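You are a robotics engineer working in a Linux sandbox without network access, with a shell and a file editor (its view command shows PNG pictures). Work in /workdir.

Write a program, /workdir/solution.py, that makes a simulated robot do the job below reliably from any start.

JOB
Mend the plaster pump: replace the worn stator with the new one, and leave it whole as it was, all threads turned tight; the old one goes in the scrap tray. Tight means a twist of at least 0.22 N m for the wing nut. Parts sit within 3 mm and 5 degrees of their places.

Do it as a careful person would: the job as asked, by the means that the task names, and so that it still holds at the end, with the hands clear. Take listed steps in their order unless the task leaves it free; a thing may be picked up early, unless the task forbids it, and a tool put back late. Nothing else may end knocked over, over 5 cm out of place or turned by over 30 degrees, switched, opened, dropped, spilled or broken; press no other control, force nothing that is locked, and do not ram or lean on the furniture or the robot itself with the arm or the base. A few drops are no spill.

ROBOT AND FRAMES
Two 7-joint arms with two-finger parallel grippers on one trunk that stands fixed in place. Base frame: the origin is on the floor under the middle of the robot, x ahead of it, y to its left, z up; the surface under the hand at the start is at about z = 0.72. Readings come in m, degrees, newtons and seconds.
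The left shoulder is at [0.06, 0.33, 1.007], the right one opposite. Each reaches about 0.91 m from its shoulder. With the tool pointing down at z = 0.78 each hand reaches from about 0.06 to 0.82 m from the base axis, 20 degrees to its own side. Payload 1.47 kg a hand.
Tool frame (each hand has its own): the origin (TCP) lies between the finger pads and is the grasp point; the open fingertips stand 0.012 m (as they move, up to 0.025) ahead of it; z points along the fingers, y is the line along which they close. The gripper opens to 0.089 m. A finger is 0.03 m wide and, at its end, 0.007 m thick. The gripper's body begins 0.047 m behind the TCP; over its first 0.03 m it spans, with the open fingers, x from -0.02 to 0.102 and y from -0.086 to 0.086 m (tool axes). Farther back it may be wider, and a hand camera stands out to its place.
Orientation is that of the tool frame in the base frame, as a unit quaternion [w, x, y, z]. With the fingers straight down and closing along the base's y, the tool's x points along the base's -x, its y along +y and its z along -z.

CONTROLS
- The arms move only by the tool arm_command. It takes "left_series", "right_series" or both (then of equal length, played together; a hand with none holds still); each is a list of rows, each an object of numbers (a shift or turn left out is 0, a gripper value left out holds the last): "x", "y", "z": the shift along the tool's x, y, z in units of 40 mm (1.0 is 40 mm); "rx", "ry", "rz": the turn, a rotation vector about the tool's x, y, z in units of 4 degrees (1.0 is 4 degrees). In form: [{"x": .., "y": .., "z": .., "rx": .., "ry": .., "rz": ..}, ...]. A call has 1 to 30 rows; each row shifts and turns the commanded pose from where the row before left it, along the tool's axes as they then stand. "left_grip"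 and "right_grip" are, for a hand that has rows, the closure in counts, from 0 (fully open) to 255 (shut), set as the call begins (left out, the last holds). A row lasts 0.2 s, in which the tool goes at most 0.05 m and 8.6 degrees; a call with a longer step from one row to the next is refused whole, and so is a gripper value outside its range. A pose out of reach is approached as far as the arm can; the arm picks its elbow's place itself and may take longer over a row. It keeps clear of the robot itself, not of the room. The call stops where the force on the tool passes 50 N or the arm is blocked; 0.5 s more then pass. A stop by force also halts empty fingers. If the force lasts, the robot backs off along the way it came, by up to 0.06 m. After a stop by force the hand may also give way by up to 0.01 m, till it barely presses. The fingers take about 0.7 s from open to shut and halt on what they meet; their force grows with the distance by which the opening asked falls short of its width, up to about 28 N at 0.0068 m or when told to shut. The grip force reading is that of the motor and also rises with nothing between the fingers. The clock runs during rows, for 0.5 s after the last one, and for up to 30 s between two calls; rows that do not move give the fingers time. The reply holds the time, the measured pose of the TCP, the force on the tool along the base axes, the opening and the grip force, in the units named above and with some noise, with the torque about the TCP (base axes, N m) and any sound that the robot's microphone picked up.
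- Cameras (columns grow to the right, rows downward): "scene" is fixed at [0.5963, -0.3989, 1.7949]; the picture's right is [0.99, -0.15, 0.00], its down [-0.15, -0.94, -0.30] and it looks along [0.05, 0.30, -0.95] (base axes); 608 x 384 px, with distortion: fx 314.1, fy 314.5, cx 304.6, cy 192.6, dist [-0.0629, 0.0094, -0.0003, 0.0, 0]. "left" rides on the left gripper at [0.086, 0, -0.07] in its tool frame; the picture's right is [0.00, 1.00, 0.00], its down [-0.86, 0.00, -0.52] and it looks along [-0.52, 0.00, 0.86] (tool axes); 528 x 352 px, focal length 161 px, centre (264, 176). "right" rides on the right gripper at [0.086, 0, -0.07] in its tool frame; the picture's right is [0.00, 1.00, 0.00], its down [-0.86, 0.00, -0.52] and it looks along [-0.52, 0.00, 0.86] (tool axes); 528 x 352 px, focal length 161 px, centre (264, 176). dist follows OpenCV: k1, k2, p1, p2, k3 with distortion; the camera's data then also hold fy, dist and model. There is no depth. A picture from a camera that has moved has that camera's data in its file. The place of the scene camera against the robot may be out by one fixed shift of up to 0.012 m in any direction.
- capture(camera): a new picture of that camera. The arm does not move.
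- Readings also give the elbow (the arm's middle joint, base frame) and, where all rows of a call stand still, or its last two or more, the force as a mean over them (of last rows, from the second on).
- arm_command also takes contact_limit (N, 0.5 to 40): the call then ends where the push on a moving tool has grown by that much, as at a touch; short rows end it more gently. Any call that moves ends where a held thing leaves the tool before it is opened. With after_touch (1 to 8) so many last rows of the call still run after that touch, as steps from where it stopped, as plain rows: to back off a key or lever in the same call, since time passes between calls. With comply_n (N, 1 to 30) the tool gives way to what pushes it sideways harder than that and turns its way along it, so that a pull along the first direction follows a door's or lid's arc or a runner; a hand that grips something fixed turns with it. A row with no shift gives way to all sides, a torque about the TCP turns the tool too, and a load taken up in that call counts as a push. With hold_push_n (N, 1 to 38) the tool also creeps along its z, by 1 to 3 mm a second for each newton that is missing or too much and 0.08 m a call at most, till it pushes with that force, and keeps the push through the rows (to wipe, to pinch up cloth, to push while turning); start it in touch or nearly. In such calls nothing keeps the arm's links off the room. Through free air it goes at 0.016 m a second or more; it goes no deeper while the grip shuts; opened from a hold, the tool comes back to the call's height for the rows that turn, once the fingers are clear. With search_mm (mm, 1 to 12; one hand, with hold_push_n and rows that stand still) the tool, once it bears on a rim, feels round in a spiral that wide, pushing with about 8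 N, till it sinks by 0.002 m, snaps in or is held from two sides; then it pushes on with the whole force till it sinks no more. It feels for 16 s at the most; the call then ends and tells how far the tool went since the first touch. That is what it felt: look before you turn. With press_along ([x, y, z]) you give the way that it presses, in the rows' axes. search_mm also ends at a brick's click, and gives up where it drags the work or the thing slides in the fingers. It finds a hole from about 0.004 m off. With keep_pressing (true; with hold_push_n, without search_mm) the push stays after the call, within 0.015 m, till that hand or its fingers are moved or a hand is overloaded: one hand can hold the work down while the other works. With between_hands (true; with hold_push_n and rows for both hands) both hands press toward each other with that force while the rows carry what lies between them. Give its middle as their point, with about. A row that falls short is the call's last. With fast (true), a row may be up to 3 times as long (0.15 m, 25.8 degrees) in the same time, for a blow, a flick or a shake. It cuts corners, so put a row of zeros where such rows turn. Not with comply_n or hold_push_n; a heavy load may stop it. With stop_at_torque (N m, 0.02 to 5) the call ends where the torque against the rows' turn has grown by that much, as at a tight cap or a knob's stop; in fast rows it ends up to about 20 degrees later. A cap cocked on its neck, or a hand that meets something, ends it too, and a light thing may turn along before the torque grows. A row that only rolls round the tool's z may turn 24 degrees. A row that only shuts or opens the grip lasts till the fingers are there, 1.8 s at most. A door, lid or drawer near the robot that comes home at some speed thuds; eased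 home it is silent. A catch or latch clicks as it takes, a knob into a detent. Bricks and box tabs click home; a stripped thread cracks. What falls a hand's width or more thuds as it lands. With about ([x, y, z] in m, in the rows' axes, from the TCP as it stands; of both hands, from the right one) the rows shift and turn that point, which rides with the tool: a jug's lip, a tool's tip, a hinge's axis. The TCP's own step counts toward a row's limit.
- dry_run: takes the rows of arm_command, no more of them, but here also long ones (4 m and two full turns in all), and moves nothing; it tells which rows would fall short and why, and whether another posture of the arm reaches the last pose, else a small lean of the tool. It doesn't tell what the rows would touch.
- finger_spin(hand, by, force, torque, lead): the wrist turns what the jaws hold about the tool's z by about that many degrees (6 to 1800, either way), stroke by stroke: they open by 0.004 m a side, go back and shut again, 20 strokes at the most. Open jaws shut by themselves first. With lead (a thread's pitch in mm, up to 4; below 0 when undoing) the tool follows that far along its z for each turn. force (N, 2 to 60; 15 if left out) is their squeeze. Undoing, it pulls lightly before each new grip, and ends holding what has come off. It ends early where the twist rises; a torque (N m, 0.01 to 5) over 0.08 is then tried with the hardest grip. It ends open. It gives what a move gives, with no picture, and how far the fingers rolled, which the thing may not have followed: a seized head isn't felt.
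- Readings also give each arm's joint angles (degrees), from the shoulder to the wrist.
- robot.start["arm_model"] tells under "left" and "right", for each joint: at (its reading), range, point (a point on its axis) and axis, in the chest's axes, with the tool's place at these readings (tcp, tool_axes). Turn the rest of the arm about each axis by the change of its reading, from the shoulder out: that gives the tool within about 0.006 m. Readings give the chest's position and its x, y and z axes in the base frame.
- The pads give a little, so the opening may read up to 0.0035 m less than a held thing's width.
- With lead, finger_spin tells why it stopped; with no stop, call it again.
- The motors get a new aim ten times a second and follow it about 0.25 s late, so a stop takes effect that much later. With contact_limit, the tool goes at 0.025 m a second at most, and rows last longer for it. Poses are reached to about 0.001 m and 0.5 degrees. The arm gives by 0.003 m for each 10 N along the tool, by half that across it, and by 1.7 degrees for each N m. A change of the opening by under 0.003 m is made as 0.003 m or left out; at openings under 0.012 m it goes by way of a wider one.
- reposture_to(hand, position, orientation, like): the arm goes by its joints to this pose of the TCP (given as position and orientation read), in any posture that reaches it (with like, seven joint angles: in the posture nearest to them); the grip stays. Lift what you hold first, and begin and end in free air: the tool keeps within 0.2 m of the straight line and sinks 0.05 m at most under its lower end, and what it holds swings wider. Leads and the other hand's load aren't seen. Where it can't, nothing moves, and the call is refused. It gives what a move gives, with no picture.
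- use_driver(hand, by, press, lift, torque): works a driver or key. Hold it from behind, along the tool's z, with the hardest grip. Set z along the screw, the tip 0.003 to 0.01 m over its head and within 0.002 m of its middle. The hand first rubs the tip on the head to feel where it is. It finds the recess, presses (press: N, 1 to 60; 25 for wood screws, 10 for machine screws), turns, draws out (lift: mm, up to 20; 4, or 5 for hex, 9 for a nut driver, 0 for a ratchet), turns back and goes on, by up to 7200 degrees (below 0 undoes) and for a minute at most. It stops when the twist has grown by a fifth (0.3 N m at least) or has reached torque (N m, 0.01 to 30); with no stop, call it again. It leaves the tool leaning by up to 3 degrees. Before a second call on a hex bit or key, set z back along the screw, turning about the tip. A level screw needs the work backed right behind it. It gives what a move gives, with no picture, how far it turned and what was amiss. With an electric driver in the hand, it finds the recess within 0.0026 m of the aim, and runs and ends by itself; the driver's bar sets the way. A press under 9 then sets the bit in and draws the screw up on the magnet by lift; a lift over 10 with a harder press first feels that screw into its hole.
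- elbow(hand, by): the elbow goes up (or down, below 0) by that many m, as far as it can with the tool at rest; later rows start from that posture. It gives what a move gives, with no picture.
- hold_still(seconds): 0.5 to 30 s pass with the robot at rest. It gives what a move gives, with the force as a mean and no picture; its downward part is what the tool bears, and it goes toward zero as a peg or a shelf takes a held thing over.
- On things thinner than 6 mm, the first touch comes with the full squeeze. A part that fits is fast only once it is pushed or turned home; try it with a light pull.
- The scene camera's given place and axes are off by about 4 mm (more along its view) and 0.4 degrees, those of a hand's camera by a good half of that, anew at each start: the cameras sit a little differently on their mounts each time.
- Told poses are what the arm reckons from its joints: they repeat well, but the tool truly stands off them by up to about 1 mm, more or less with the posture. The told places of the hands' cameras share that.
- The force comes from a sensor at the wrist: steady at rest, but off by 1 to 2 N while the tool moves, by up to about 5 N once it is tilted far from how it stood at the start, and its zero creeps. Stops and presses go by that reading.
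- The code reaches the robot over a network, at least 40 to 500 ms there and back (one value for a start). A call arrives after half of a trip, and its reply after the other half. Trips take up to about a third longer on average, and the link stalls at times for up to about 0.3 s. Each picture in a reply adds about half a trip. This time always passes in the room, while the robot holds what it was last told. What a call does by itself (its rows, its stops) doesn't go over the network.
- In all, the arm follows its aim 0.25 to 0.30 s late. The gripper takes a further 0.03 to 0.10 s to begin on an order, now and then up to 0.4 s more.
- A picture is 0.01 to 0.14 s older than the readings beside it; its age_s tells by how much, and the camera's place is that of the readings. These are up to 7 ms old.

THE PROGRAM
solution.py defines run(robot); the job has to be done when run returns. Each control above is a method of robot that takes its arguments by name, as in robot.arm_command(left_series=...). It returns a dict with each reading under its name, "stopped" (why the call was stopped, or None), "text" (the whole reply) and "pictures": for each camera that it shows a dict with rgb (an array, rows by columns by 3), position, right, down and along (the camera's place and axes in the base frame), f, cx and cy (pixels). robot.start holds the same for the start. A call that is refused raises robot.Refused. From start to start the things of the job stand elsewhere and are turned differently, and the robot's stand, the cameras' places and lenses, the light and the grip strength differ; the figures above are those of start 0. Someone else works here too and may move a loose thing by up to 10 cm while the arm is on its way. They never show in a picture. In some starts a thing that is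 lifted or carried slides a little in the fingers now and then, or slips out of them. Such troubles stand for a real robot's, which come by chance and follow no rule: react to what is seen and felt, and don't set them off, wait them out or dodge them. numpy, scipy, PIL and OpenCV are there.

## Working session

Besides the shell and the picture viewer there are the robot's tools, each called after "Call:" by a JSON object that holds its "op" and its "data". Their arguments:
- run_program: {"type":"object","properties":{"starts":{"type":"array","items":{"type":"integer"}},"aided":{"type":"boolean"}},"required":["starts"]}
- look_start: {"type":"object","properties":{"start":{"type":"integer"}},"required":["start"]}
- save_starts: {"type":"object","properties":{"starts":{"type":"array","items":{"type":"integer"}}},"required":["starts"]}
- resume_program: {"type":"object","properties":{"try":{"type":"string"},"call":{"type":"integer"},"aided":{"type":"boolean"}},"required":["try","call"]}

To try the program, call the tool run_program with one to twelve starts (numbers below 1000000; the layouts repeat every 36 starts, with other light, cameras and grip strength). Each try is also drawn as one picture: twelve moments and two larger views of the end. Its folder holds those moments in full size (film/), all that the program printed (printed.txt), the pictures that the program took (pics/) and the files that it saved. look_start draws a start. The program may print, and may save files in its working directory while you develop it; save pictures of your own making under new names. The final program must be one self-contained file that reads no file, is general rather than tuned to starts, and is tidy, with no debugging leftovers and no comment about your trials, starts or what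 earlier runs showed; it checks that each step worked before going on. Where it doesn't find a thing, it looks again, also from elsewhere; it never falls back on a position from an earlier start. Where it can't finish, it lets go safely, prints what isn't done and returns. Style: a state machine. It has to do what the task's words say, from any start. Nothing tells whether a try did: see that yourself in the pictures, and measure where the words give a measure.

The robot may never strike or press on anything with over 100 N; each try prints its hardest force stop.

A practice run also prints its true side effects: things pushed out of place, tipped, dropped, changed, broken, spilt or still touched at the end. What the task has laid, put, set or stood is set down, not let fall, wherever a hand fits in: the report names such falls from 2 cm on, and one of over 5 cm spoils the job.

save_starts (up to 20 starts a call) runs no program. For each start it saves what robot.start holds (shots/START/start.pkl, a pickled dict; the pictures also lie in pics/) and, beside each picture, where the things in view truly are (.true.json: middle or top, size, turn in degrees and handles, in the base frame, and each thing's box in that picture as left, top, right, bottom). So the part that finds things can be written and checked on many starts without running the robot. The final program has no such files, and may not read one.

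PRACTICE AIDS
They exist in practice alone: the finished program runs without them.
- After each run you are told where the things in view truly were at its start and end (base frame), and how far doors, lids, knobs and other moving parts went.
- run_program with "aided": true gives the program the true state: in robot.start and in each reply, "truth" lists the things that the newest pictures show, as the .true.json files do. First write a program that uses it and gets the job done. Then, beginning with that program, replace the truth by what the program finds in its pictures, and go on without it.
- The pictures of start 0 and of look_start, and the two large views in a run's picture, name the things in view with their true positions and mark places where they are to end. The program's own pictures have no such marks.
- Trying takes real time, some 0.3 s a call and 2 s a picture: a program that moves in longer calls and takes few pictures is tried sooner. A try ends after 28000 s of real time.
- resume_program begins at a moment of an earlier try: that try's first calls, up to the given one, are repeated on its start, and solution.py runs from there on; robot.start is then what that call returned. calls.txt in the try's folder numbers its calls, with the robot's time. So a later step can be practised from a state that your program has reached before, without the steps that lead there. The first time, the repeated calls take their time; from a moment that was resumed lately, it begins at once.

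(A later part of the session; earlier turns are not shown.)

```bash
cd /workdir && cat src/e_arm.py src/f_room.py src/g_parts.py
```

```text
# ---------------------------------------------------------------- the arm

OPEN, NARROW, SHUT = 0, 110, 255        # jaw counts; NARROW turns past a nut's wings and the spout beside it
FULL_OPENING = 0.0888
UPPER_ARM, FOREARM, WRIST_OFFSET, HAND = 0.2977, 0.3512, 0.076, 0.247
FOREARM_KINK = math.radians(12.75)      # of the forearm's axis, against the line from elbow to wrist


class Trouble(Exception):
    """A step went wrong; the machine frees the hand, looks again and retries."""


class OutOfReach(Trouble):
    """The arm is stretched, or a joint is at its end."""


class Impasse(Trouble):
    """Retrying would not help."""


def heading_of(pose):
    return bearing(pose.R[:, 1]) + 90


def released(width):
    """How wide the jaws open round a thing of this width."""
    return min(width + 0.024, FULL_OPENING)


def jaws_round(width):
    return round(SHUT * (1 - released(width) / FULL_OPENING))


class Arm:
    """One arm, moved by absolute poses of its tool."""

    def __init__(self, robot, hand):
        self.robot, self.hand = robot, hand
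        self.side = 1 if hand == 'left' else -1
        self.shoulder = np.array([0.06, 0.33 * self.side, 1.007])
        self.mount = np.zeros(6)        # correction of the camera's seat
        self.grip = OPEN
        self.carried = None             # the opening with which the jaws took their load
        self._read(robot.start)
        self.aim = self.pose

    def _read(self, reply):
        w, x, y, z = reply[f'{self.hand}_orientation']
        self.pose = Pose(reply[f'{self.hand}_position'], Rotation.from_quat([x, y, z, w]).as_matrix())
        self.force = np.array(reply[f'{self.hand}_ft_force'])
        self.twist = reply[f'{self.hand}_torque'][2]
        self.opening = reply[f'{self.hand}_opening']
        self.joints = reply[f'{self.hand}_joint angles']
        self.stopped = reply.get('stopped')
        self.fell_short = 'out of reach' in reply.get('text', '')

    def look(self):
        picture = self.robot.capture(camera=self.hand)['pictures'][self.hand]
        return View(picture, self.opening + (0.012 if self.carried else 0), self.mount)

    def azimuth(self, point):
        return bearing(np.asarray(point) - self.shoulder)

    def roll_of(self, pose):
        """How far the wrist is rolled from the middle of its range."""
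        return wrap(heading_of(pose) - self.azimuth(pose.p))

    def within(self, point, least, most):
        """The point, moved level toward or away from the shoulder till it lies so far from it."""
        distance = apart(point, self.shoulder)
        return at_height(self.shoulder + (point - self.shoulder) * np.clip(distance, least, most) / distance, point[2])

    def reaches(self, poses):
        """Which of these poses the arm takes with its elbow up and its wrist well within its ranges."""
        x, _, z = np.array([pose.R for pose in poses]).reshape(-1, 3, 3).transpose(2, 0, 1)
        knuckle = forearm = np.array([pose.p for pose in poses]).reshape(-1, 3) - HAND * z - self.shoulder
        for _ in range(4):
            offset = unit(forearm - dot(forearm, z)[:, None] * z)
            wrist = knuckle - WRIST_OFFSET * offset
            stretch, ahead = np.linalg.norm(wrist, axis=1), unit(wrist * (1, 1, 0))
            bend = np.arccos(np.minimum((stretch ** 2 + FOREARM ** 2 - UPPER_ARM ** 2) / (2 * stretch * FOREARM), 1))
            slope = (np.arcsin(wrist[:, 2] / stretch) - bend - FOREARM_KINK)[:, None]
            forearm = ahead * np.cos(slope) + UP * np.sin(slope)
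        return ((stretch < 0.642) & (dot(wrist, ahead) > 0.18) & (z[:, 2] < -0.35) & (dot(forearm, z) < 0.94)
                & (dot(unit(np.cross(forearm, z)), np.cross(UP, ahead)) > -0.2) & (dot(offset, x) > -0.85))

    @property
    def contorted(self):
        return abs(self.joints[0]) > 110 or abs(self.joints[2]) > 70 or self.joints[5] < 0

    def path(self, start, end, step=0.045, degrees=8.0):
        """Poses along the straight way, the wrist rolling through the middle of its range."""
        headings = [self.azimuth(pose.p) + self.roll_of(pose) for pose in (start, end)]
        tilts = [Rotation.from_matrix(tool_pose(UP, heading).R.T @ pose.R).as_rotvec()
                 for heading, pose in zip(headings, (start, end))]
        angle = abs(headings[1] - headings[0]) + math.degrees(np.linalg.norm(tilts[1] - tilts[0]))
        count = math.ceil(max(np.linalg.norm(end.p - start.p) / step, angle / degrees, 1))
        return [tool_pose(start.p + t * (end.p - start.p), headings[0] + t * (headings[1] - headings[0]))
                * Pose((0, 0, 0), from_rotvec(tilts[0] + t * (tilts[1] - tilts[0])))
                for t in np.arange(1, count + 1) / count]

    def route(self, start, end, step):
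        """The straight way, or, if more of it is within reach, one that passes an upright pose."""
        straight = self.path(start, end, step)
        middle = straight[len(straight) // 2]
        via = tool_pose(self.within(middle.p, 0.35, 0.55), heading_of(middle))
        return min(straight, self.path(start, via, step) + self.path(via, end, step),
                   key=lambda way: max(2, np.sum(~self.reaches(way))))

    def _command(self, rows, grip, options):
        options = {f'{self.hand}_series': rows, **options}
        if grip is not None:
            options[f'{self.hand}_grip'] = self.grip = grip
        self._read(self.robot.arm_command(**options))

    def follow(self, poses, grip=None, **options):
        """Go through these poses, a row each. True if a stop asked for in `options` ended the way."""
        for first in range(0, len(poses), 30):
            rows, start = [], self.aim
            for pose in poses[first:first + 30]:
                change = self.aim.inverse() * pose
                shift = np.round(change.p, 4)
                angles = np.round(Rotation.from_matrix(change.R).as_rotvec(degrees=True), 1)
                self.aim = self.aim * Pose(shift, from_rotvec(np.radians(angles)))
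                rows.append(dict(zip(('x', 'y', 'z', 'rx', 'ry', 'rz'), np.r_[shift / 0.04, angles / 4].tolist())))
            self._command(rows, grip, options)
            if self.stopped:
                self.aim = Pose(self.pose.p, start.R) if np.allclose(start.R, self.aim.R, atol=0.01) else self.pose
            if self.fell_short:
                self.aim = self.pose
            if self.slipped:
                raise Trouble('the part slipped ' + ('in the fingers' if self.grips else 'out of the fingers'))
            if self.fell_short and (np.linalg.norm(self.pose.p - pose.p) > 0.01 or angle_between(self.pose, pose) > 5):
                raise OutOfReach('the arm does not get there')
            if self.stopped and not options:
                raise Trouble(f'the arm was stopped ({self.stopped})')
            if self.stopped:
                return True
        return False

    def move(self, goal, step=0.045, grip=None, **options):
        return self.follow(self.path(self.aim, goal, step), grip, **options)

    def align(self, goal):
        """Move to a pose in free air, then take out what the readings show to be left."""
        self.move(goal, 0.02)
        if np.linalg.norm(self.pose.p - goal.p) > 0.0004 or angle_between(self.pose, goal) > 0.25:
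            self.aim = self.pose
            self.move(goal, 0.02)
        if np.linalg.norm(self.pose.p - goal.p) > 0.004:
            raise OutOfReach('the arm does not get there')

    def back_off(self, distance):
        with contextlib.suppress(OutOfReach):
            self.move(self.aim * Pose((0, 0, -distance)), 0.02)

    def feel(self, rise, limit=4.0, step=0.003):
        """Go straight up or down, slowly; True if something was met on the way."""
        with contextlib.suppress(OutOfReach):
            return self.move(self.aim.lifted(rise), step, contact_limit=limit)
        return False

    def wiggle_in(self, push, reach_mm):
        """Press down and feel round until the held part sinks onto its pin."""
        self.follow([self.aim] * 3, hold_push_n=push, search_mm=reach_mm, press_along=(-self.aim.R[2]).tolist())
        self.aim = Pose(self.pose.p, self.aim.R)

    def roll(self, degrees, rise=0.0, grip=None, per_row=22.5, axis=None, **options):
        """Set the jaws, then turn about the vertical, anticlockwise from above, through the TCP or `axis`."""
        count = max(1, math.ceil(abs(degrees) / per_row))
        axis = self.aim.p if axis is None else axis
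        poses = [self.aim.turned(axis, UP, t * degrees).lifted(t * rise) for t in np.arange(1, count + 1) / count]
        return self.follow([self.aim] * (0 if grip is None else 3) + poses, grip, **options)

    def jaws(self, grip):
        self.carried = None
        self.follow([self.aim] * 2, grip)

    def take(self, width):
        """Shut the jaws; True if they hold something about so wide."""
        self.jaws(SHUT)
        if abs(self.opening - width) < 0.35 * width:
            self.carried = self.opening
        return bool(self.carried)

    def release(self):
        if self.grip == SHUT:
            self.jaws(jaws_round(self.opening))

    @property
    def grips(self):
        return self.grip == SHUT and self.opening > 0.002

    @property
    def slipped(self):
        return bool(self.carried) and abs(self.opening - self.carried) > 0.003

    def home(self, point):
        """Go to a point high in free air, in the posture that leaves the wrist most room."""
        azimuth = self.azimuth(point)
        goal = tool_pose(point, azimuth)
        x, y, z, w = Rotation.from_matrix(goal.R).as_quat().tolist()
        self._read(self.robot.reposture_to(hand=self.hand, position=goal.p.tolist(), orientation=[w, x, y, z],
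                                           like=[-self.side * azimuth, 20, 0, 90, 0, 70, 0]))
        self.aim = self.pose

    def stow(self):
        """Draw the hand up and back, clear of the bench and of the other arm."""
        nearer = Pose(at_height(self.within(self.aim.p, 0.0, 0.45), max(self.aim.p[2], 1.08)), self.aim.R)
        with contextlib.suppress(OutOfReach):
            if self.feel(max(0.0, 1.0 - self.aim.p[2]), 10, 0.005) or self.move(nearer, 0.01, contact_limit=10):
                raise Trouble('the hand met something on its way back')
        self.home(np.array([0.3, 0.36 * self.side, 1.2]))


# ---------------------------------------------------------------- room to move

@functools.lru_cache
def hand_points(opening):
    """Points on the fingers and on the rest of the hand, in the tool's frame."""
    half, tip = opening / 2, fingertip(opening)
    fingers = [(x, side * y, z) for side in (-1, 1) for x in (-0.015, 0, 0.015)
               for y, z in ((half, tip), (half + 0.007, tip), (half + 0.012, 0), (half + 0.03, -0.025))]
    palm = [(x, y, z) for x in np.linspace(-0.02, 0.102, 8) for y in np.linspace(-0.086, 0.086, 11)
            for z in (-0.047, -0.075) if z > -0.05 or abs(y) > 0.08 or not 0 > x - 0.1 > -0.11]
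    wrist = [(x, y, z) for z in (-0.08, -0.1, -0.125, -0.15, -0.18, -0.22, -0.28)
             for x, y in circle(np.interp(-z, (0.1, 0.17, 0.22), (0.056, 0.06, 0.075)), corners=16)]
    return np.array(fingers), np.array(palm + wrist + [(0.11, y, -0.09) for y in (-0.04, 0, 0.04)])


class Bench:
    """Where the bench is bare. Whatever else stands on it is taken to be as tall as it is wide."""

    def __init__(self, views, centre, known, loose):
        self.views = [view.mask(loose) for view in views]       # how it looks without the loose parts
        self.grid = Grid(centre, 0.55, 0.005)
        wood, seen = self.grid.layers([view.mask(known) for view in views], 'wood', BENCH)
        covered = np.zeros(wood.shape[1:], np.uint8)
        for prism in known:
            cells = np.array(self.grid.index(prism.corners)).T[:, ::-1]
            cv2.fillConvexPoly(covered, cv2.convexHull(cells.astype(np.int32)), 1)
        covered = ndimage.binary_dilation(covered, iterations=5)
        covered |= ndimage.binary_dilation(covered, iterations=6) & ~seen.any(0)
        self.free = self._margins(wood.any(0) | covered, centre)
        self.firm = self._margins((wood.sum(0) > 0.5 * seen.sum(0)) | covered, centre)

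    def _margins(self, bare, centre):
        """Each cell's distance from the rim of the bare patch about the centre; below 0 outside."""
        bare = ndimage.binary_opening(ndimage.binary_closing(bare), iterations=2)
        labels = ndimage.label(bare)[0]
        bare = labels == labels[self.grid.index(centre)]
        return (ndimage.distance_transform_edt(bare) - ndimage.distance_transform_edt(~bare)) * self.grid.cell

    def footing(self, points):
        return self.firm[self.grid.index(points)]

    def room(self, points, prisms):
        """For each set of points (last axis but one), the least distance to what stands on the bench.

        Where the bench is not bare there may be just its edge, so that counts less than a known thing."""
        height = points[..., 2] - BENCH
        room = np.maximum(self.free[self.grid.index(points)] + np.maximum(height - 0.05, 0) / 3, height - 0.27)
        room = np.maximum(room, room / 10)
        for prism in prisms:
            near = np.all((points > prism.corners.min(0) - 0.04) & (points < prism.corners.max(0) + 0.04), -1)
            room[near] = np.minimum(room[near], prism.distance(points[near]))
        return np.minimum(room.min(-1), 0.04)


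# ---------------------------------------------------------------- the parts and how to take them

# A handle's `across` is None if it is round; the fingertips go `depth` past its point. The fingers may close
# on it askew by one of its `twists`, and so turn the part. Let go within `leeway` of a stance, a part falls into it.
Handle = namedtuple('Handle', 'point across width depth twists', defaults=[(0,)])
Stance = namedtuple('Stance', 'up leeway worth')
Grasp = namedtuple('Grasp', 'tool in_hand width worth cost')
AWKWARD, HALFWAY, UPRIGHT, READY = 1, 2, 3, 4       # worths: how near a stance or a grasp brings a part to its seat
LEANS = np.array([(turn('y', pitch) @ turn('x', aside)).T @ -UP     # the vertical as the leaning tool sees it
                  for pitch in range(-45, 66, 5) for aside in range(-40, 41, 10)])


class Part:
    """A loose part: where it is, and how it is or can be held."""

    handles = stances = ()

    def __init__(self, name, kind, seat, place='pump'):
        self.name, self.kind, self.shape, self.seat = name, kind, kind.shape, seat
        self.place = place          # 'pump', 'bench', 'tray', 'hand' or 'astray'
        self.pose = seat            # where it is, or was last
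        self.in_hand = None         # its pose in the tool's frame
        self.not_at = []            # where it was reached for in vain

    @property
    def middle(self):
        return self.pose(self.shape.middle)

    @property
    def stands(self):
        return self.pose.R[2, 2] > 0.999

    def ready(self, in_hand, width):
        """Whether it can go onto the pump when held like this."""
        raise NotImplementedError

    def missed(self, how):
        """The trouble to raise when it is not to be had where it was thought to be."""
        if self.place != 'pump':
            self.place = 'astray'
            self.not_at.append(self.middle)
        return Trouble(f'the {self.name} {how}')

    def hold(self, tool):
        self.in_hand, self.place, self.not_at = tool.inverse() * self.pose, 'hand', []

    def stance(self, in_hand, width):
        """The best way to set it down when held like this: worth, cost, and the part's direction that is then up."""
        aims = np.array([in_hand.R @ stance.up for stance in self.stances])
        ups = np.r_[aims, LEANS]
        fingers, body = (np.min([(hand_points(opening)[k] @ ups.T).min(0) for opening in (width, released(width))], 0)
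                         for k in (0, 1))
        fall = np.maximum((in_hand(self.shape.corners) @ ups.T).min(0) - np.minimum(fingers, body - 0.008), 0)[:, None]
        lean = np.degrees(np.arccos(np.clip(-ups[:, 2:], -1, 1)))
        off = np.degrees(np.arccos(np.clip(ups @ aims.T, -1, 1)))
        leeway, worth = np.array([stance[1:] for stance in self.stances]).T
        worths = np.where((off <= leeway) & (lean < 67) & (fall < np.where(worth < UPRIGHT, 0.008, 0.001)), worth, -1)
        costs = 0.0002 * off + 0.004 * abs(ups[:, 1:2]) + 4e-6 * np.maximum(lean - 10, 0) ** 2 + 2 * fall
        best = np.unravel_index(np.argmax(worths - costs), worths.shape)
        return worths[best], costs[best], ups[best[0]] @ in_hand.R

    def grasps(self, pose):
        """All ways to close the fingers on its handles without meeting the floor or the rest of it."""
        floor, grasps = max(BENCH, self.shape.lowest(pose)) + 0.001, []
        for handle in self.handles:
            point, tip = pose(handle.point), fingertip(handle.width)
            tips = np.c_[rectangle(0.03, handle.width), np.full(4, tip)]
            for across, pitch in itertools.product(self.closing_lines(pose, handle), (0, 15, -15, 30, -30, 45, 55)):
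                lean = from_rotvec((-math.asin(across[2]), 0, 0)) @ turn('y', pitch)
                tool = tool_pose(point, bearing(across) + 90) * Pose(lean[:, 2] * (handle.depth - tip), lean)
                if tool(tips)[:, 2].min() < floor:
                    tool = tool * Pose((0.009 * np.sign(pitch), 0, 0))
                    tool = tool.lifted(max(0.0, floor - tool(tips)[:, 2].min()))
                in_hand = tool.inverse() * pose
                x, y, z = in_hand(self.shape.body).T
                in_the_way = (abs(x) < 0.016) & (abs(y) > handle.width / 2 + 0.002) & (z < tip) | (z < -0.042)
                if in_hand(handle.point)[2] < tip - 0.002 and not in_the_way.any():
                    worth, cost = (READY, 0) if self.ready(in_hand, handle.width) else self.stance(in_hand, handle.width)[:2]
                    grasps += [Grasp(tool.turned(point, UP, twist), in_hand, handle.width, worth, cost + 0.0005 * abs(twist))
                               for twist in handle.twists]
        return grasps

    @staticmethod
    def closing_lines(pose, handle):
        """The directions, level or nearly, along which the fingers can close on a handle."""
        if handle.across:
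            lines = [pose.R @ handle.across * sign for sign in (1, -1)]
        else:
            axis = pose.R[:, 2]
            level = turn('z', bearing(axis) + 90)[:, 0]
            lines = [from_rotvec(axis * angle) @ level for angle in np.radians(np.arange(0, 360, 15))]
        return [line for line in lines if abs(line[2]) < 0.51]


class Nut(Part):
    GRIP = 0.038                    # TCP over the underside, with the fingertips just above the hub
    handles = (Handle((0, 0, 0.018), (0, 1, 0), WING_THICKNESS, 0.0046, (0, -28, 28)),
               Handle((0, 0, 0.0065), (0, 1, 0), 0.0168, 0.005),
               Handle((0, 0, 0.0155), (1, 0, 0), 0.039, 0.009),
               Handle((0, 0, 0.0113), (0, 0, 1), 0.028, 0.009, (0, -22, 22, -45, 45)))
    stances = [Stance(turn('x', tilt * sign)[2], leeway, worth) for sign in (1, -1)
               for tilt, leeway, worth in ((0, 28, UPRIGHT), (80, 28, HALFWAY), (125, 22, AWKWARD), (180, 20, 0))]

    def __init__(self, seat):
        super().__init__('wing nut', WING_NUT, seat)
        self.turned = 0.0           # degrees up from its seat
        self.tight = False

    def ready(self, in_hand, width):
        return width < 2 * WING_THICKNESS and in_hand.R[2, 2] < -0.998

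    @staticmethod
    def closing_lines(pose, handle):
        """It is so low that both fingertips have to go down to the floor."""
        lines = Part.closing_lines(pose, handle)
        return lines if handle.width == WING_THICKNESS else [unit(line * (1, 1, 0)) for line in lines]


class Flange(Part):
    handles = (Handle((0, 0, 0.009), (0, 1, 0), PLATE_WIDTH, 0.0064), Handle((0, 0, 0.044), None, 0.032, 0.012))
    stances = [Stance(turn('x', tilt * sign)[2], leeway, worth) for sign in (1, -1)
               for tilt, leeway, worth in ((0, 35, UPRIGHT), (111, 33, HALFWAY), (180, 20, 0))]

    def ready(self, in_hand, width):
        return width > 0.05 and in_hand.R[2, 2] < -0.85


class Stator(Part):
    """It is the same either way up."""

    handles = tuple(Handle((0, 0, z), None, 2 * STATOR_R, 0.0226) for z in (0.015, 0.022, 0.05, 0.078, 0.085))
    stances = ([Stance(UP * sign, 1, UPRIGHT) for sign in (1, -1)]
               + [Stance((x, y, 0), 12, HALFWAY) for x, y in circle(1, corners=36)])

    @property
    def stands(self):
        return self.pose.lean < 2

    def ready(self, in_hand, width):
        return in_hand.lean < 35 and abs(in_hand.inverse().p[2] - STATOR_H / 2) > 0.033

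    def hold(self, tool):
        if self.pose.R[:, 2] @ tool.R[:, 2] > 0:
            self.pose = self.pose * Pose(UP * STATOR_H, turn('x', 180))
        super().hold(tool)


class WornStator(Stator):
    stances = [stance._replace(worth=UPRIGHT) for stance in Stator.stances]     # in the tray it may lie
```

```bash
cd /workdir && cat src/h_site.py
```

```text
# ---------------------------------------------------------------- handling

class Site:
    """The bench with the pump and its parts, and the arm's ways of finding and moving them."""

    HOVER = 0.06
    HIGH = 0.98                     # the hand clears the pump at this height, loaded or not
    BACK = Pose((0, 0, -HOVER))

    def __init__(self, arm, pump):
        self.arm, self.pump = arm, pump
        self.tray = self.bench = None
        self.nuts = [Nut(pump * Pose((x, 0, NUT_SEAT - BENCH))) for x in (-ROD_X, ROD_X)]
        self.flange = Flange('flange', OUTLET_FLANGE, pump.lifted(FLANGE_SEAT - BENCH))
        self.worn = WornStator('worn stator', WORN_STATOR, pump.lifted(STATOR_SEAT - BENCH))
        self.new = Stator('new stator', NEW_STATOR, self.worn.seat, 'astray')
        self.parts = self.nuts + [self.flange, self.worn, self.new]
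        self.failed = []            # tool poses that were tried in vain

    def at(self, place):
        return next((part for part in self.parts if part.place == place), None)

    def prisms(self, without=None):
        """Everything known to stand on the bench."""
        prisms = FRAME.placed(self.pump) + (TRAY.placed(self.tray) if self.tray else [])
        for part in self.parts:
            if part is not without and part.place not in ('hand', 'astray'):
                prisms += part.shape.placed(part.pose)
        return prisms

    def in_tray(self, part):
        body = (self.tray.inverse() * part.pose)(part.shape.body)
        return abs(body[:, :2]).max() < 0.084 and body[:, 2].min() < 0.012

    # -- planning

    def rate(self, tools, widths, part):
        """For each tool pose, the room that the open hand has on its ways in and out, and a merit to choose by."""
        room, merit = np.full((2, len(tools)), -np.inf)
        stages = [stage for tool in tools for stage in (tool, tool * self.BACK, Pose(at_height(tool.p, self.HIGH), tool.R))]
        usable = np.flatnonzero(self.arm.reaches(stages).reshape(-1, 3).all(1))
        if len(usable):
            tools, prisms = [tools[i] for i in usable], self.prisms(part)
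            hands = [hand_points(released(width)) for width in np.broadcast_to(widths, room.shape)[usable]]
            fingers, body = (np.array([tool(hand[k]) for tool, hand in zip(tools, hands)]) for k in (0, 1))
            back = np.array([[-self.HOVER * tool.R[:, 2]] for tool in tools])
            columns = [prism.column for prism in prisms]
            rooms = [self.bench.room(fingers + shift, prisms) + 0.006 for shift in (0, 0.04 * UP, back, back + 0.04 * UP)]
            rooms += [self.bench.room(body + shift, columns) for shift in (0, back)]
            room[usable] = np.min(rooms + [body[..., 2].min(1) - BENCH], axis=0)
            repeats = [sum(apart(tool.p, other.p) < 0.015 and angle_between(tool, other) < 13
                           for other in self.failed) for tool in tools]
            merit[usable] = (np.minimum(room[usable], 0.02) + 8 * np.minimum(room[usable] - 0.004, 0)
                             - [0.0002 * tool.lean + 0.00003 * abs(self.arm.roll_of(tool)) + 0.02 * count
                                for tool, count in zip(tools, repeats)])
        return room, merit

    def best_grasp(self, part):
        grasps = [grasp for grasp in part.grasps(part.pose) if part.place != 'pump' or grasp.worth == READY]
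        room, merit = self.rate([grasp.tool for grasp in grasps], [grasp.width for grasp in grasps], part)
        if not np.any(room > -0.015):
            raise part.missed('lies where the hand cannot get at it')
        merit += [0.03 * worth - cost - 0.1 * apart(tool.p, part.middle) - 0.01 * abs(tool.R[2, 1])
                  for tool, _, _, worth, cost in grasps]
        return grasps[np.argmax(merit)]

    def rest_for(self, part):
        """The best way to set the held part down: its worth, and the part's pose on the plane z = 0."""
        worth, _, up = part.stance(part.in_hand, self.arm.opening)
        return worth, part.shape.resting(levelling(up))

    def parking(self, part, worth, rest):
        """A pose for the held part on bare bench near the pump, with room to put it down and take it better."""
        steps = np.arange(-0.3, 0.31, 0.025)
        spots = self.pump(np.array([(x, y, 0) for x in steps for y in steps]))
        spots = [spot for spot in spots[self.bench.footing(spots) > 0.04]
                 if apart(spot, self.arm.shoulder) < 0.66 and apart(spot, self.tray.p) > 0.1]
        poses = [Pose.upright(spot, BENCH, yaw) * rest for spot in spots for yaw in range(0, 360, 30)]
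        points = np.array([pose(part.shape.body) for pose in poses])
        room, footing = self.bench.room(points, self.prisms()), self.bench.footing(points).min(1)
        keep = np.flatnonzero((room > 0.015) & (footing > 0.015))
        others = [other.pose.p for other in self.parts if other.place == 'bench']
        hand_room, merit = self.rate([poses[i] * part.in_hand.inverse() for i in keep], self.arm.opening, part)
        merit += [0.5 * room[i] + 0.2 * min(footing[i], 0.09) - 0.08 * apart(poses[i].p, self.pump.p)
                  + 0.15 * min([0.09] + [apart(poses[i].p, other) for other in others]) for i in keep]
        lying = part.kind.bedded(rest.lifted(BENCH), 45)
        better = [grasp for grasp in part.grasps(lying) if grasp.worth > worth]
        least = min((grasp.cost for grasp in better), default=0)
        better = [grasp for grasp in better if grasp.cost < least + 0.01]
        for index in np.argsort(-merit)[:200]:
            pose = poses[keep[index]]
            carry = pose * rest.lifted(BENCH).inverse()
            if hand_room[index] > 0 and (not better or self.rate([carry * grasp.tool for grasp in better],
                                                                 [grasp.width for grasp in better], part)[0].max() > 0.004):
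                return pose
        raise Trouble(f'there is no room to put the {part.name} down')

    def travel(self, goal, exactly=True):
        """Up, across and down to a pose, crossing as low as leaves room and feeling the way where it is unsure."""
        arm, load, columns = self.arm, self.at('hand'), [prism.column for prism in self.prisms()]
        start, step = arm.aim, 0.03 if load else 0.045
        points = hand = np.concatenate(hand_points(arm.opening))
        if load:
            points = np.r_[hand, load.in_hand(load.shape.body)]
        short = apart(start.p, goal.p) < 0.015 and angle_between(start, goal) < 18
        for height in np.arange(min(max(start.p[2], goal.p[2]), self.HIGH), 1.1, 0.01):
            ends = [Pose(at_height(pose.p, max(height, pose.p[2])), pose.R) for pose in (start, goal)]
            across = arm.path(*ends, step) if short else arm.route(*ends, step)
            swept = np.array([pose(points) for pose in ends[:1] + across])
            swept = np.r_[swept, (swept[1:] + swept[:-1]) / 2]
            if short or (swept[:, :len(hand), 2].min() > BENCH + STATOR_H + 0.015
                         and self.bench.room(swept, columns).min() > 0.016):
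                break
        way = arm.path(start, ends[0], step) + [ends[0]] + across + [ends[1]]
        if self.bench.room(goal(points), columns) > 0.012:
            arm.follow(way + arm.path(ends[1], goal, step))
        elif arm.follow(way) or arm.move(goal, 0.005, contact_limit=5):
            raise Trouble('the hand met something on its way down')
        if exactly:
            arm.align(goal)

    # -- looking

    def scan(self, point):
        """Three views all round from over a point, or from as near to it as the arm gets."""
        arm = self.arm
        spot = arm.within(point, 0.28, 0.63)
        spot[2] = 0.97 if self.bench.footing(spot) > 0.03 else 1.03
        way = -1 if arm.roll_of(arm.aim) > 0 else 1
        self.travel(tool_pose(spot, arm.azimuth(spot) - 120 * way), exactly=False)
        arm.jaws(OPEN)
        views = [arm.look()]
        for _ in range(2):
            arm.roll(120 * way)
            views.append(arm.look())
        return views

    def update_tray(self, views):
        """True if these views show that the tray has been moved."""
        tray = find_tray([view.mask(FRAME.placed(self.pump)) for view in views], self.tray.p, 0.15)
        moved = tray is not None and apart(tray.p, self.tray.p) > 0.02
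        if moved:
            self.tray = tray
        return moved

    def search(self, part, views, near, reach):
        """The part's pose in these views: on the bench, on another thing, or on or over its seat; else None."""
        def odds(points):
            weight = np.interp(self.bench.footing(points), [-0.1, -0.04, 0.003, 0.008], [0.1, 0.35, 0.35, 1])
            for spot in part.not_at:
                weight = weight * np.where(np.linalg.norm(points - spot[:2], axis=-1) < 0.02, 0.6, 1)
            return weight / (1 + (np.linalg.norm(points - near[:2], axis=-1) / reach) ** 2)

        kind, prisms = part.kind, self.prisms(part)
        grid = kind.grid(near, 1.5 * reach)
        spots = kind.spots(views, self.bench.views, grid, BENCH, prisms, odds(grid.xy))
        beneath = prisms if isinstance(part, Nut) else FRAME.placed(self.pump) + TRAY.placed(self.tray)
        for ledge in (prism for prism in beneath if prism.is_ledge):
            grid = kind.grid(ledge.corners.mean(0), 0.15)
            spots += kind.spots(views, self.bench.views, grid, ledge.top, prisms, odds(grid.xy) * ledge.covers(grid.xy))
        spots.sort(key=lambda spot: -spot[0])
        fits = [fit for rank, (_, spot) in enumerate(spots[:6])
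                for fit in kind.fits(views, spot, kind.rests + kind.leans * (rank < 3), prisms)]
        if not isinstance(part, Nut):
            for x in (0, -ROD_X, ROD_X):        # threaded on the rotor or on the rods
                poses = [part.seat * Pose((x, 0, z)) for z in np.arange(0, 0.09, 0.006)]
                fits += filter(None, [kind.settle(poses, views, kind.girth, prisms, FREE)])
        taken = np.array([other.middle for other in self.parts if other.place != 'astray' and other is not part])
        fits = [fit for fit in fits if np.linalg.norm(taken - fit[1](part.shape.middle), axis=1).min() > 0.005 + 1.4 * kind.girth]
        best = max(fits, key=lambda fit: fit[0] * odds(fit[1](part.shape.middle)[:2]), default=None)
        return best and kind.bedded(best[1], 22 if isinstance(part, Nut) else 8)

    def find(self, part):
        """Look for a part from over its last place, then from all round the pump."""
        lookouts = [part.middle] + list(self.pump([(0, -0.2, 0), (-0.2, 0, 0), (0.2, 0, 0), (0, 0.1, 0),
                                                   (0.3, -0.25, 0), (-0.25, -0.25, 0)]))
        for point in lookouts:
            views = self.scan(point)
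            self.update_tray(views)
            pose = self.search(part, views, point, 0.3)
            if pose and apart(pose.p, point) > 0.13:
                part.not_at.append(pose.p)
                pose = self.search(part, self.scan(pose.p), pose.p, 0.1)
            if pose:
                part.pose = pose
                return
        raise Impasse(f'the {part.name} is not to be found')

    def measure_load(self):
        """See how the held part sits between the fingers now; a nut is hidden by them."""
        arm, part = self.arm, self.at('hand')
        if not isinstance(part, Nut):
            pose = part.kind.held(arm.look(), arm.pose, arm.pose * part.in_hand)
            if pose:
                part.in_hand = arm.pose.inverse() * pose

    # -- moving parts

    def close_in(self, part):
        """Lower the open fingers round a part, after a last look at a loose one; gives the grasp."""
        arm, loose = self.arm, part.place != 'pump'
        grasp = self.best_grasp(part)
        tool = grasp.tool
        self.failed.append(tool)
        self.travel(tool * self.BACK, exactly=not loose)
        if loose:
            part.place = 'astray'
            seen = part.kind.confirm([arm.look()], part.pose, self.prisms(part))
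            if not seen:
                raise part.missed('is not where it was')
            if isinstance(part, Stator) and part.stands:
                seen = Pose(seen.p, part.pose.R)
            tool = seen * part.pose.inverse() * tool
            part.pose = tool * grasp.in_hand
            arm.align(tool * self.BACK)
        if arm.move(tool, 0.005, jaws_round(grasp.width), contact_limit=5):
            if np.linalg.norm(arm.pose.p - tool.p) > 0.003:
                raise Trouble(f'the fingers met something on the way to the {part.name}')
            arm.back_off(0.002)
        self.failed.pop()
        return grasp

    def pick(self, part):
        """Take a part and raise it a little. True if it is held so that it can go onto the pump."""
        grasp = self.close_in(part)
        if not self.arm.take(grasp.width):
            raise part.missed('was not caught by the fingers')
        part.hold(self.arm.pose)
        if part is self.flange and self.worn.place == 'pump' and apart(part.pose.p, part.seat.p) < 0.002:
            self.measure_load()
            part.seat = self.arm.pose * part.in_hand
        if self.arm.feel(0.03, 15, 0.005):
            self.let_go(part, part.pose, 'astray')
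            raise Trouble(f'the {part.name} does not come free')
        return grasp.worth == READY

    def let_go(self, part, pose, place):
        """Open the fingers where the part now stands and draw the hand back."""
        self.arm.release()
        part.pose, part.place = pose, place
        self.arm.back_off(self.HOVER)

    def put_down(self, part, pose, place):
        """Carry the held part over a pose and lower it until it bears."""
        arm = self.arm
        self.failed.append(pose * part.in_hand.inverse())
        self.travel(pose.lifted(0.045) * part.in_hand.inverse(), exactly=False)
        self.measure_load()
        tool = pose * part.in_hand.inverse()
        arm.align(tool.lifted(0.03))
        if not arm.feel(-0.055, step=0.002):
            raise Trouble(f'the {part.name} found no footing')
        self.failed.pop()
        self.let_go(part, part.kind.bedded(pose, 45), place if abs(arm.pose.p[2] - tool.p[2]) < 0.008 else 'astray')

    def park(self, part):
        worth, rest = self.rest_for(part)
        self.put_down(part, self.parking(part, worth, rest), 'bench' if worth == UPRIGHT else 'astray')

    def over_seat(self, part, height):
        """Hold the part straight over its seat; False if the way it is held leaves the hand no room there."""
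        yaws = range(0, 360, 15 if isinstance(part, Stator) else 180)
        seats = [part.seat * Pose((0, 0, 0), turn('z', yaw)) for yaw in yaws]
        for spare in (0.012, 0.0):
            self.measure_load()
            tools = [seat * part.in_hand.inverse() for seat in seats]
            room, merit = self.rate(tools, self.arm.opening, part)
            index = np.argmax(merit) if spare else index
            if room[index] < 0.002 or tools[index].lean > 35:
                return False
            self.travel(tools[index].lifted(height + spare), exactly=not spare)
        return True

    def push_home(self, part, push, reach_mm):
        """Lower the held part onto its seat, feeling round wherever it catches, and let go once it is seen home."""
        def gap():
            return (arm.pose * part.in_hand).p[2] - part.seat.p[2]

        arm = self.arm
        for attempt in range(7):
            if attempt % 2:
                arm.wiggle_in(push, reach_mm)
            else:
                arm.feel(-gap() - 0.008, push, 0.004)
            self.measure_load()
            if abs(gap()) < 0.0025:
                return self.let_go(part, part.seat, 'pump')
        raise Trouble(f'the {part.name} does not go home')

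    def screw(self, nut, degrees, per_row=22.5, **options):
        """One stroke of up to half a turn, after a fresh grip if the wrist needs it. True if a stop ended it."""
        arm = self.arm
        roll, way = arm.roll_of(arm.aim), math.copysign(1, degrees)
        arm.carried = None
        if way * roll > 45:
            arm.roll(-180 * way, grip=NARROW)
            roll -= 180 * way
        degrees = way * min(abs(degrees), 100 - way * roll)
        before = heading_of(arm.aim)
        stopped = arm.roll(degrees, PITCH * degrees / 360, SHUT, per_row, **options)
        if abs(arm.opening - WING_THICKNESS) > 0.0025:
            nut.place = 'astray'
            raise Trouble('the fingers missed the wings')
        nut.turned += degrees + wrap(heading_of(arm.aim) - before - degrees)
        nut.pose = Pose.upright(nut.seat.p, NUT_SEAT + PITCH * min(nut.turned, THREAD) / 360, heading_of(arm.aim))
        return stopped
```

```bash
cd /workdir && cat src/i_job.py; cat dev/wrap.py; cat dev/build.py
```

```text
# ---------------------------------------------------------------- the job

class Job:
    """The state machine: each state does one step, checks it and returns the next state."""

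    SNUG, TIGHT = 0.12, 0.32        # N m
    MOST_TROUBLES, MOST_STEPS = 24, 240

    def __init__(self, robot):
        self.robot = robot
        self.arms = {hand: Arm(robot, hand) for hand in ('left', 'right')}
        self.arm = self.site = None
        self.views = [View(picture, None if camera == 'scene' else FULL_OPENING)
                      for camera, picture in robot.start['pictures'].items()]

    def run(self):
        state, troubles = self.find_pump, 0
        for _ in range(self.MOST_STEPS):
            try:
                state = state()
                if not state:
                    return
            except (Trouble, self.robot.Refused) as trouble:
                print(f'{state.__name__}: {trouble}')
                troubles += 1
                if isinstance(trouble, Impasse) or troubles > self.MOST_TROUBLES:
                    break
                if not self.site or not self.site.bench:
                    state = self.find_pump
                else:
                    state = self.unwind if isinstance(trouble, OutOfReach) else self.recover
        with contextlib.suppress(Trouble, self.robot.Refused):
            self.give_up()

    # -- getting to know the place

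    def overview(self, arm, point):
        """Three views all round from high over a point."""
        arm.home(at_height(arm.within(point, 0.28, 0.56), 1.07))
        views = [arm.look()]
        for degrees in (-120, 240):
            arm.roll(degrees)
            views.append(arm.look())
        return views

    def find_pump(self):
        for guess in pump_candidates(self.views):
            arm, idle = (self.arms[hand] for hand in ('left', 'right')[::1 if guess.p[1] > 0 else -1])
            idle.stow()
            views = self.overview(arm, guess.p)
            pump = fit_pump(views, guess, arm.mount)
            if pump:
                self.arm, self.views, self.site = arm, views, Site(arm, pump)
                return self.survey
            arm.mount[:] = 0
        for arm in self.arms.values():
            arm.stow()
        self.views = [View(self.robot.capture(camera='scene')['pictures']['scene'])]
        for arm in self.arms.values():
            self.views += self.overview(arm, np.array([0.55, 0.3 * arm.side, BENCH]))
            arm.stow()
        raise Trouble('the pump was not found')

    def survey(self):
        """Close views of the pump: its exact pose, its wings, and what stands round it."""
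        arm, rough = self.arm, self.site.pump
        arm.move(tool_pose(at_height(rough.p, 0.955), arm.azimuth(rough.p) + 120))
        close = [arm.look()]
        for _ in range(2):
            arm.roll(-120)
            close.append(arm.look())
        views = self.views + close
        pump = refine(PUMP, rough, views, mount=arm.mount, reaches=(4, 3, 2.5, 2, 1.5, 1.5))[0]
        site = self.site = Site(arm, pump)
        for nut in site.nuts:
            poses = [nut.seat * Pose((0, 0, 0), turn('z', yaw)) for yaw in range(0, 180, 10)]
            nut.pose = refine(NUT, sweep(NUT, poses, close, 0, 1, site.prisms(nut))[0][1], close, (5,))[0]
        site.tray = find_tray([view.mask(site.prisms()) for view in views], pump.p, 0.35)
        spots = NEW_STATOR.spots(views, [], NEW_STATOR.grid(pump.p, 0.35), BENCH, site.prisms())
        fits = [fit for _, spot in spots for fit in NEW_STATOR.fits(views, spot, NEW_STATOR.rests[:1], site.prisms())]
        loose = [prism for nut in site.nuts for prism in NUT.placed(nut.pose)]
        if fits:
            site.new.pose = Pose.upright(max(fits, key=lambda fit: fit[0])[1](STATOR.middle), BENCH)
            site.new.place = 'bench'
            loose += STATOR.placed(site.new.pose)
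        site.bench = Bench(views, pump.p, site.prisms(), loose)
        return self.choose

    def choose(self):
        """The next step, from where the parts are."""
        site = self.site
        if self.arm.contorted:
            with contextlib.suppress(Trouble, self.robot.Refused):
                self.arm.stow()
        if not site.tray:
            return self.locate_tray
        if site.at('astray'):
            return self.retrieve
        if site.worn.place == 'pump':
            if any(nut.place == 'pump' for nut in site.nuts):
                return self.unscrew_nut
            if site.flange.place == 'pump':
                return self.lift_flange
        if site.worn.place != 'tray':
            return self.scrap_stator
        if site.new.place != 'pump':
            return self.fit_stator
        if site.flange.place != 'pump':
            return self.fit_flange
        if any(nut.place == 'pump' and nut.turned > 360 for nut in site.nuts):
            return self.run_nut_down
        if any(nut.place != 'pump' for nut in site.nuts):
            return self.start_nut
        if not all(nut.tight for nut in site.nuts):
            return self.tighten
        return self.inspect

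    def locate_tray(self):
        site = self.site
        for point in site.pump([(-0.2, 0, 0), (0, -0.2, 0), (0.2, 0, 0)]):
            site.tray = find_tray([view.mask(site.prisms()) for view in site.scan(point)], point, 0.35)
            if site.tray:
                return self.choose
        raise Impasse('the scrap tray is not to be found')

    # -- taking the pump apart

    def unscrew_nut(self):
        site, arm = self.site, self.arm
        nut = next(nut for nut in site.nuts if nut.place == 'pump')
        site.close_in(nut)
        limit = nut.turned + 2 * THREAD
        while nut.turned < limit:
            site.screw(nut, 180, 8 if nut.turned < 45 else 22.5)
            if nut.turned > THREAD:
                grasp, arm.carried = arm.aim, arm.opening
                nut.hold(arm.pose)
                if not arm.feel(0.012, step=0.002):
                    site.park(nut)
                    return self.choose
                nut.place = 'pump'
                arm.move(grasp, 0.002)
        raise Trouble('the nut does not come off')

    def lift_flange(self):
        self.site.pick(self.site.flange)
        self.site.park(self.site.flange)
        return self.choose

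    def scrap_stator(self):
        site, arm, worn = self.site, self.arm, self.site.worn
        site.pick(worn)
        rest = site.rest_for(worn)[1]
        for _ in range(3):
            spots = [site.tray((x, y, 0)) for x in (-0.018, 0, 0.018) for y in (-0.018, 0, 0.018)]
            poses = [Pose.upright(spot, TRAY_FLOOR, yaw) * rest for spot in spots for yaw in range(0, 360, 15)]
            merit = site.rate([pose * worn.in_hand.inverse() for pose in poses], arm.opening, worn)[1]
            pose = poses[np.argmax(merit - [0.3 * apart(pose(STATOR.middle), site.tray.p) for pose in poses])]
            site.travel(pose.lifted(0.1) * worn.in_hand.inverse(), exactly=False)
            if not site.update_tray([arm.look().mask(STATOR.placed(arm.pose * worn.in_hand))]):
                break
        site.put_down(worn, pose, 'tray')
        if worn.place != 'tray' or not WORN_STATOR.confirm([arm.look()], pose, site.prisms(worn)):
            worn.pose = site.search(worn, site.scan(pose.p), pose.p, 0.2) or pose
            worn.place = 'tray' if site.in_tray(worn) else 'bench'
        return self.choose

    # -- putting it together

    def fit(self, part, height, push, reach_mm):
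        if self.site.pick(part) and self.site.over_seat(part, height):
            self.site.push_home(part, push, reach_mm)
        else:
            self.site.park(part)
        return self.choose

    def fit_stator(self):
        return self.fit(self.site.new, 0.105, 8, 5)

    def fit_flange(self):
        return self.fit(self.site.flange, 0.035, 6, 3)

    def start_nut(self):
        """Set a nut on its rod, give it half a turn and pull to feel that the thread has it."""
        site, arm = self.site, self.arm
        nut = next(nut for nut in site.nuts if nut.place != 'pump')
        if not site.pick(nut):
            site.park(nut)
            return self.choose
        rod = at_height(nut.seat.p, ROD_TOP)
        site.travel(tool_pose(rod + UP * (nut.GRIP + 0.022), arm.azimuth(rod) + 90))
        arm.feel(-0.017, 3)
        arm.wiggle_in(6, 4)
        arm.roll(-180, -PITCH / 2, per_row=8, axis=rod)
        if not arm.feel(0.006, step=0.002):
            raise Trouble('the nut did not take the thread')
        nut.turned = THREAD - 180
        site.let_go(nut, Pose.upright(rod, NUT_SEAT + PITCH * nut.turned / 360, heading_of(arm.aim)), 'pump')
        return self.choose

    def run_nut_down(self):
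        """The first nut goes down to its old height, so that the flange stays level; the second till it bears."""
        site, arm = self.site, self.arm
        nut = next(nut for nut in site.nuts if nut.place == 'pump' and nut.turned > 360)
        end = -THREAD / 2 if all(other.place == 'pump' for other in site.nuts) else 1
        site.close_in(nut)
        snags = 0
        while nut.turned > end:
            if site.screw(nut, -180, 22.5 if nut.turned > 500 else 8, stop_at_torque=self.SNUG):
                snags += 1
                if nut.turned < 360:
                    break
                if snags > 4:
                    raise Trouble('the nut runs stiffly')
        site.let_go(nut, nut.pose, 'pump')
        return self.choose

    def tighten(self):
        """Both nuts in turn, twice, since each one's pull bears on the other."""
        site, arm = self.site, self.arm
        for nut in site.nuts + site.nuts:
            site.close_in(nut)
            zero = arm.twist
            for _ in range(0 if nut.tight else 12):
                if site.screw(nut, -50, 2, stop_at_torque=self.TIGHT - 0.04):
                    break
            for _ in range(20):
                site.screw(nut, -2 if nut.tight else -3)
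                arm.follow([arm.aim] * 2)
                if abs(arm.twist - zero) > self.TIGHT:
                    break
            else:
                raise Trouble('the nut does not get tight')
            print(f'nut tightened to {abs(arm.twist - zero):.2f} N m')
            nut.tight = True
            site.let_go(nut, nut.pose, 'pump')
        return self.choose

    def inspect(self):
        site = self.site
        views = site.scan(site.pump.p)
        for part in site.nuts + [site.flange]:
            fit = part.kind.settle([part.pose], views, 0.003, site.prisms(part), (0, 1, 2, 5))
            if not fit or np.linalg.norm(fit[1].p - part.seat.p) > 0.003:
                print(f'the {part.name} was felt to be home, but the pictures do not confirm it')
        self.arm.stow()
        print('the pump is mended')
        return None

    # -- when things go wrong

    def unwind(self):
        """Rise clear of everything and take the posture that leaves the arm most room."""
        arm = self.arm
        if not arm.carried:
            arm.release()
        arm.stow()
        return self.recover

    def recover(self):
        """Get the hand free and empty."""
        site, arm = self.site, self.arm
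        part = site.at('hand')
        if part and arm.slipped and arm.grips:      # caught again farther up, so it hangs lower
            arm.carried = arm.opening
            part.in_hand = arm.pose.inverse() * (arm.pose * part.in_hand).lifted(-0.02)
        rise = float(np.clip(0.97 - arm.aim.p[2], 0, 0.04))
        if part and arm.grips and not arm.feel(rise, 15, 0.005):
            site.park(part)
            return self.choose
        if part:
            part.pose, part.place = arm.pose * part.in_hand, 'astray'
        arm.release()
        arm.back_off(rise)
        return self.choose

    def retrieve(self):
        """Find a part that was dropped or moved; unless it can be used as it lies, stand it on the bench."""
        site = self.site
        part = site.at('astray')
        site.find(part)
        opening = site.worn.place == 'pump'
        on_rod = part in site.nuts and part.stands and apart(part.pose.p, part.seat.p) < 0.003
        if on_rod and (opening or part.turned < THREAD):
            part.place = 'pump'
        elif part is site.worn:
            part.place = 'tray' if site.in_tray(part) else 'bench'
        elif part.stands and (part.shape.lowest(part.pose) < BENCH + 0.003 or not opening):
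            part.place = 'bench'
        else:
            site.pick(part)
            site.park(part)
        return self.choose

    def give_up(self):
        site, arm = self.site, self.arm
        if not site:
            print('not done: the pump was not found')
            return
        steps = [('worn stator in the tray', site.worn.place == 'tray'), ('new stator fitted', site.new.place == 'pump'),
                 ('flange on', site.flange.place == 'pump'), ('nuts tight', all(nut.tight for nut in site.nuts))]
        print('not done:', ', '.join(step for step, done in steps if not done))
        arm.carried = None
        if site.at('hand') and arm.grips:
            arm.feel(BENCH - arm.aim.p[2], step=0.005)
        arm.release()
        arm.feel(max(0.0, site.HIGH - arm.aim.p[2]), 10, 0.005)


def run(robot):
    Job(robot).run()


# ======== development wrapper ========
import pickle as _pk, time as _time, traceback as _tb, sys as _sys
_real_run = run
DROP = __DROP__; MAXDROP = 2
class _Spy:
    def __init__(s, r):
        s.r = r; s.start = r.start; s.Refused = r.Refused; s.n = 0; s.log = open('log.txt', 'w'); s.pics = 0; s.clock = 0; s.dropped = set(); s.recs = []
    def _who(s):
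        f = _sys._getframe(2); names = []
        while f:
            if f.f_code.co_name not in ('run', '_command', 'follow', '<module>', 'call', 'move'): names.append(f.f_code.co_name)
            if f.f_code.co_name == 'run': break
            f = f.f_back
        return '/'.join(names[::-1])
    def inject(s, name, k, who):
        site = s.job.site
        if not DROP or name != 'arm_command' or not who.endswith('travel') or not site or not site.at('hand') or 'retrieve' in who: return
        key = [x for x in k if x.endswith('_series')][0]; rows = k[key]; part = site.at('hand'); tag = (id(part), site.worn.place == 'tray')
        if len(rows) < 9 or tag in s.dropped or len(s.dropped) >= MAXDROP: return
        rng = np.random.default_rng(int(abs(site.pump.p[0]) * 1e7) % 100000 + s.n)
        if rng.random() > DROP.get(part.name, 0): return
        s.dropped.add(tag); cut = int(rng.integers(2, len(rows) - 2)); g = key[:-6] + 'grip'
        amp = float(rng.choice([0.2, 1.0])); wob = dict(ry=amp * float(rng.uniform(-2, 2)), rx=amp * float(rng.uniform(-1, 1)))
        s.r.arm_command(**{key: rows[:cut] + [wob]})
        s.r.arm_command(**{key: rows[cut:cut + 2], g: 0 if s.opening > 0.03 else 150})
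        s.r.arm_command(**{key: [dict(z=-0.3, ry=-wob['ry'], rx=-wob['rx'])]})
        rep = s.r.arm_command(**{key: [{}] * 2, g: 255}); rep = dict(rep, stopped='INJECTED DROP'); print('inject', part.name, cut, len(rows))
        return rep
    def __getattr__(s, name):
        def call(**k):
            s.n += 1; who = s._who()
            rep = s.inject(name, k, who) or getattr(s.r, name)(**k)
            if name == 'capture':
                s.pics += 1
                pic = {c: dict(p, rgb=cv2.imencode('.png', np.asarray(p['rgb']))[1]) for c, p in rep['pictures'].items()}
                _pk.dump({'pictures': pic, 'truth': rep.get('truth'), 'who': who, 'opening': s.opening, 'site': s.job.site and dict(pump=(s.job.site.pump.p, s.job.site.pump.R), tray=s.job.site.tray and (s.job.site.tray.p, s.job.site.tray.R), parts=[(p.place, p.pose.p, p.pose.R, p.in_hand and (p.in_hand.p, p.in_hand.R)) for p in s.job.site.parts]), 'mount': s.job.arms.get(k['camera'], s.job.arms['left']).mount.copy()}, open('p%03d.pkl' % s.n, 'wb'))
                print(s.n, who, 'PIC', file=s.log)
            else:
                h = k.get('hand') or ('left' if 'left_series' in k else 'right')
                if h + '_position' in rep:
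                    s.clock = rep['clock']; s.opening = rep[h + '_opening']
                    w, x, y, z = rep[h + '_orientation']; P = Pose(rep[h + '_position'], Rotation.from_quat([x, y, z, w]).as_matrix())
                    ex = [l for l in rep['text'].split('\n') if l and not l.startswith(('clock', 'left_', 'right_', 'chest', 'stopped')) and 'allow a turn' not in l]
                    print(s.n, 't%.0f' % s.clock, who, 'r%d' % len(k.get(h + '_series', [])), rep[h + '_position'], 'h%.1f l%.0f' % (wrap(heading_of(P)), P.lean), 'F', rep[h + '_ft_force'], 'T%.2f' % rep[h + '_torque'][2], 'o%.4f' % s.opening,
                          'J', [round(j) for j in rep[h + '_joint angles']], (rep.get('stopped') or '')[:170], ex or '', file=s.log)
                    s.recs.append((s.n, s.clock, who, P.p, P.R, s.opening, rep.get('truth')))
            T = {}
            for t in rep.get('truth') or []:
                if t['name'] in ('wing nut', 'outlet flange', 'worn stator', 'new stator', 'worm scrap'): T.setdefault(t['name'][:5], []).append((t.get('centre') or t.get('top'), t.get('yaw'), t.get('tilt')))
            ch = {k2: v for k2, v in T.items() if s.T.get(k2) != v}; s.T.update(T)
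            if ch: print('      #', ch, file=s.log)
            s.log.flush()
            return rep
        return call
def run(robot):
    spy = _Spy(robot); spy.T = {}; spy.opening = 0.0888; t0 = _time.time()
    _pk.dump(robot.start, open('start.pkl', 'wb'))
    job = spy.job = Job(spy)
    import builtins
    real_bg = Site.best_grasp; shifted = []
    def bg(site, part):
        rng = np.random.default_rng(int(abs(site.pump.p[0]) * 1e7) % 100000 + spy.n)
        if part.place == 'bench' and not shifted and rng.random() < DROP.get('shift', 0):
            a = rng.uniform(0, 6.28); d = rng.uniform(0.02, 0.1); shifted.append(1)
            part.pose = part.pose.shifted(np.array([np.cos(a) * d, np.sin(a) * d, 0])); print('inject shift', part.name, round(d, 3))
        return real_bg(site, part)
    Site.best_grasp = bg
    def say(*a):
        builtins.print('[%d t%.0f]' % (spy.n, spy.clock), *a); builtins.print('!!!', *a, file=spy.log)
    globals()['print'] = lambda *a, **k: builtins.print(*a, **k) if k else say(*a)
    try:
        job.run()
    except Exception:
        builtins.print(_tb.format_exc()[-900:])
    _pk.dump(spy.recs, open('recs.pkl', 'wb'))
    builtins.print('calls', spy.n, 'pics', spy.pics, 'clock', spy.clock, 'real %.0f' % (_time.time() - t0))
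import sys; sys.path.insert(0,'/workdir/dev')
import cat
s=cat.source()
if len(sys.argv)>1: s+=open('/workdir/dev/wrap.py').read().replace('__DROP__',sys.argv[2] if len(sys.argv)>2 else '{}')
open('/workdir/solution.py','w').write(s); compile(s,'solution.py','exec'); print(len(s.split('\n')),'lines')
```

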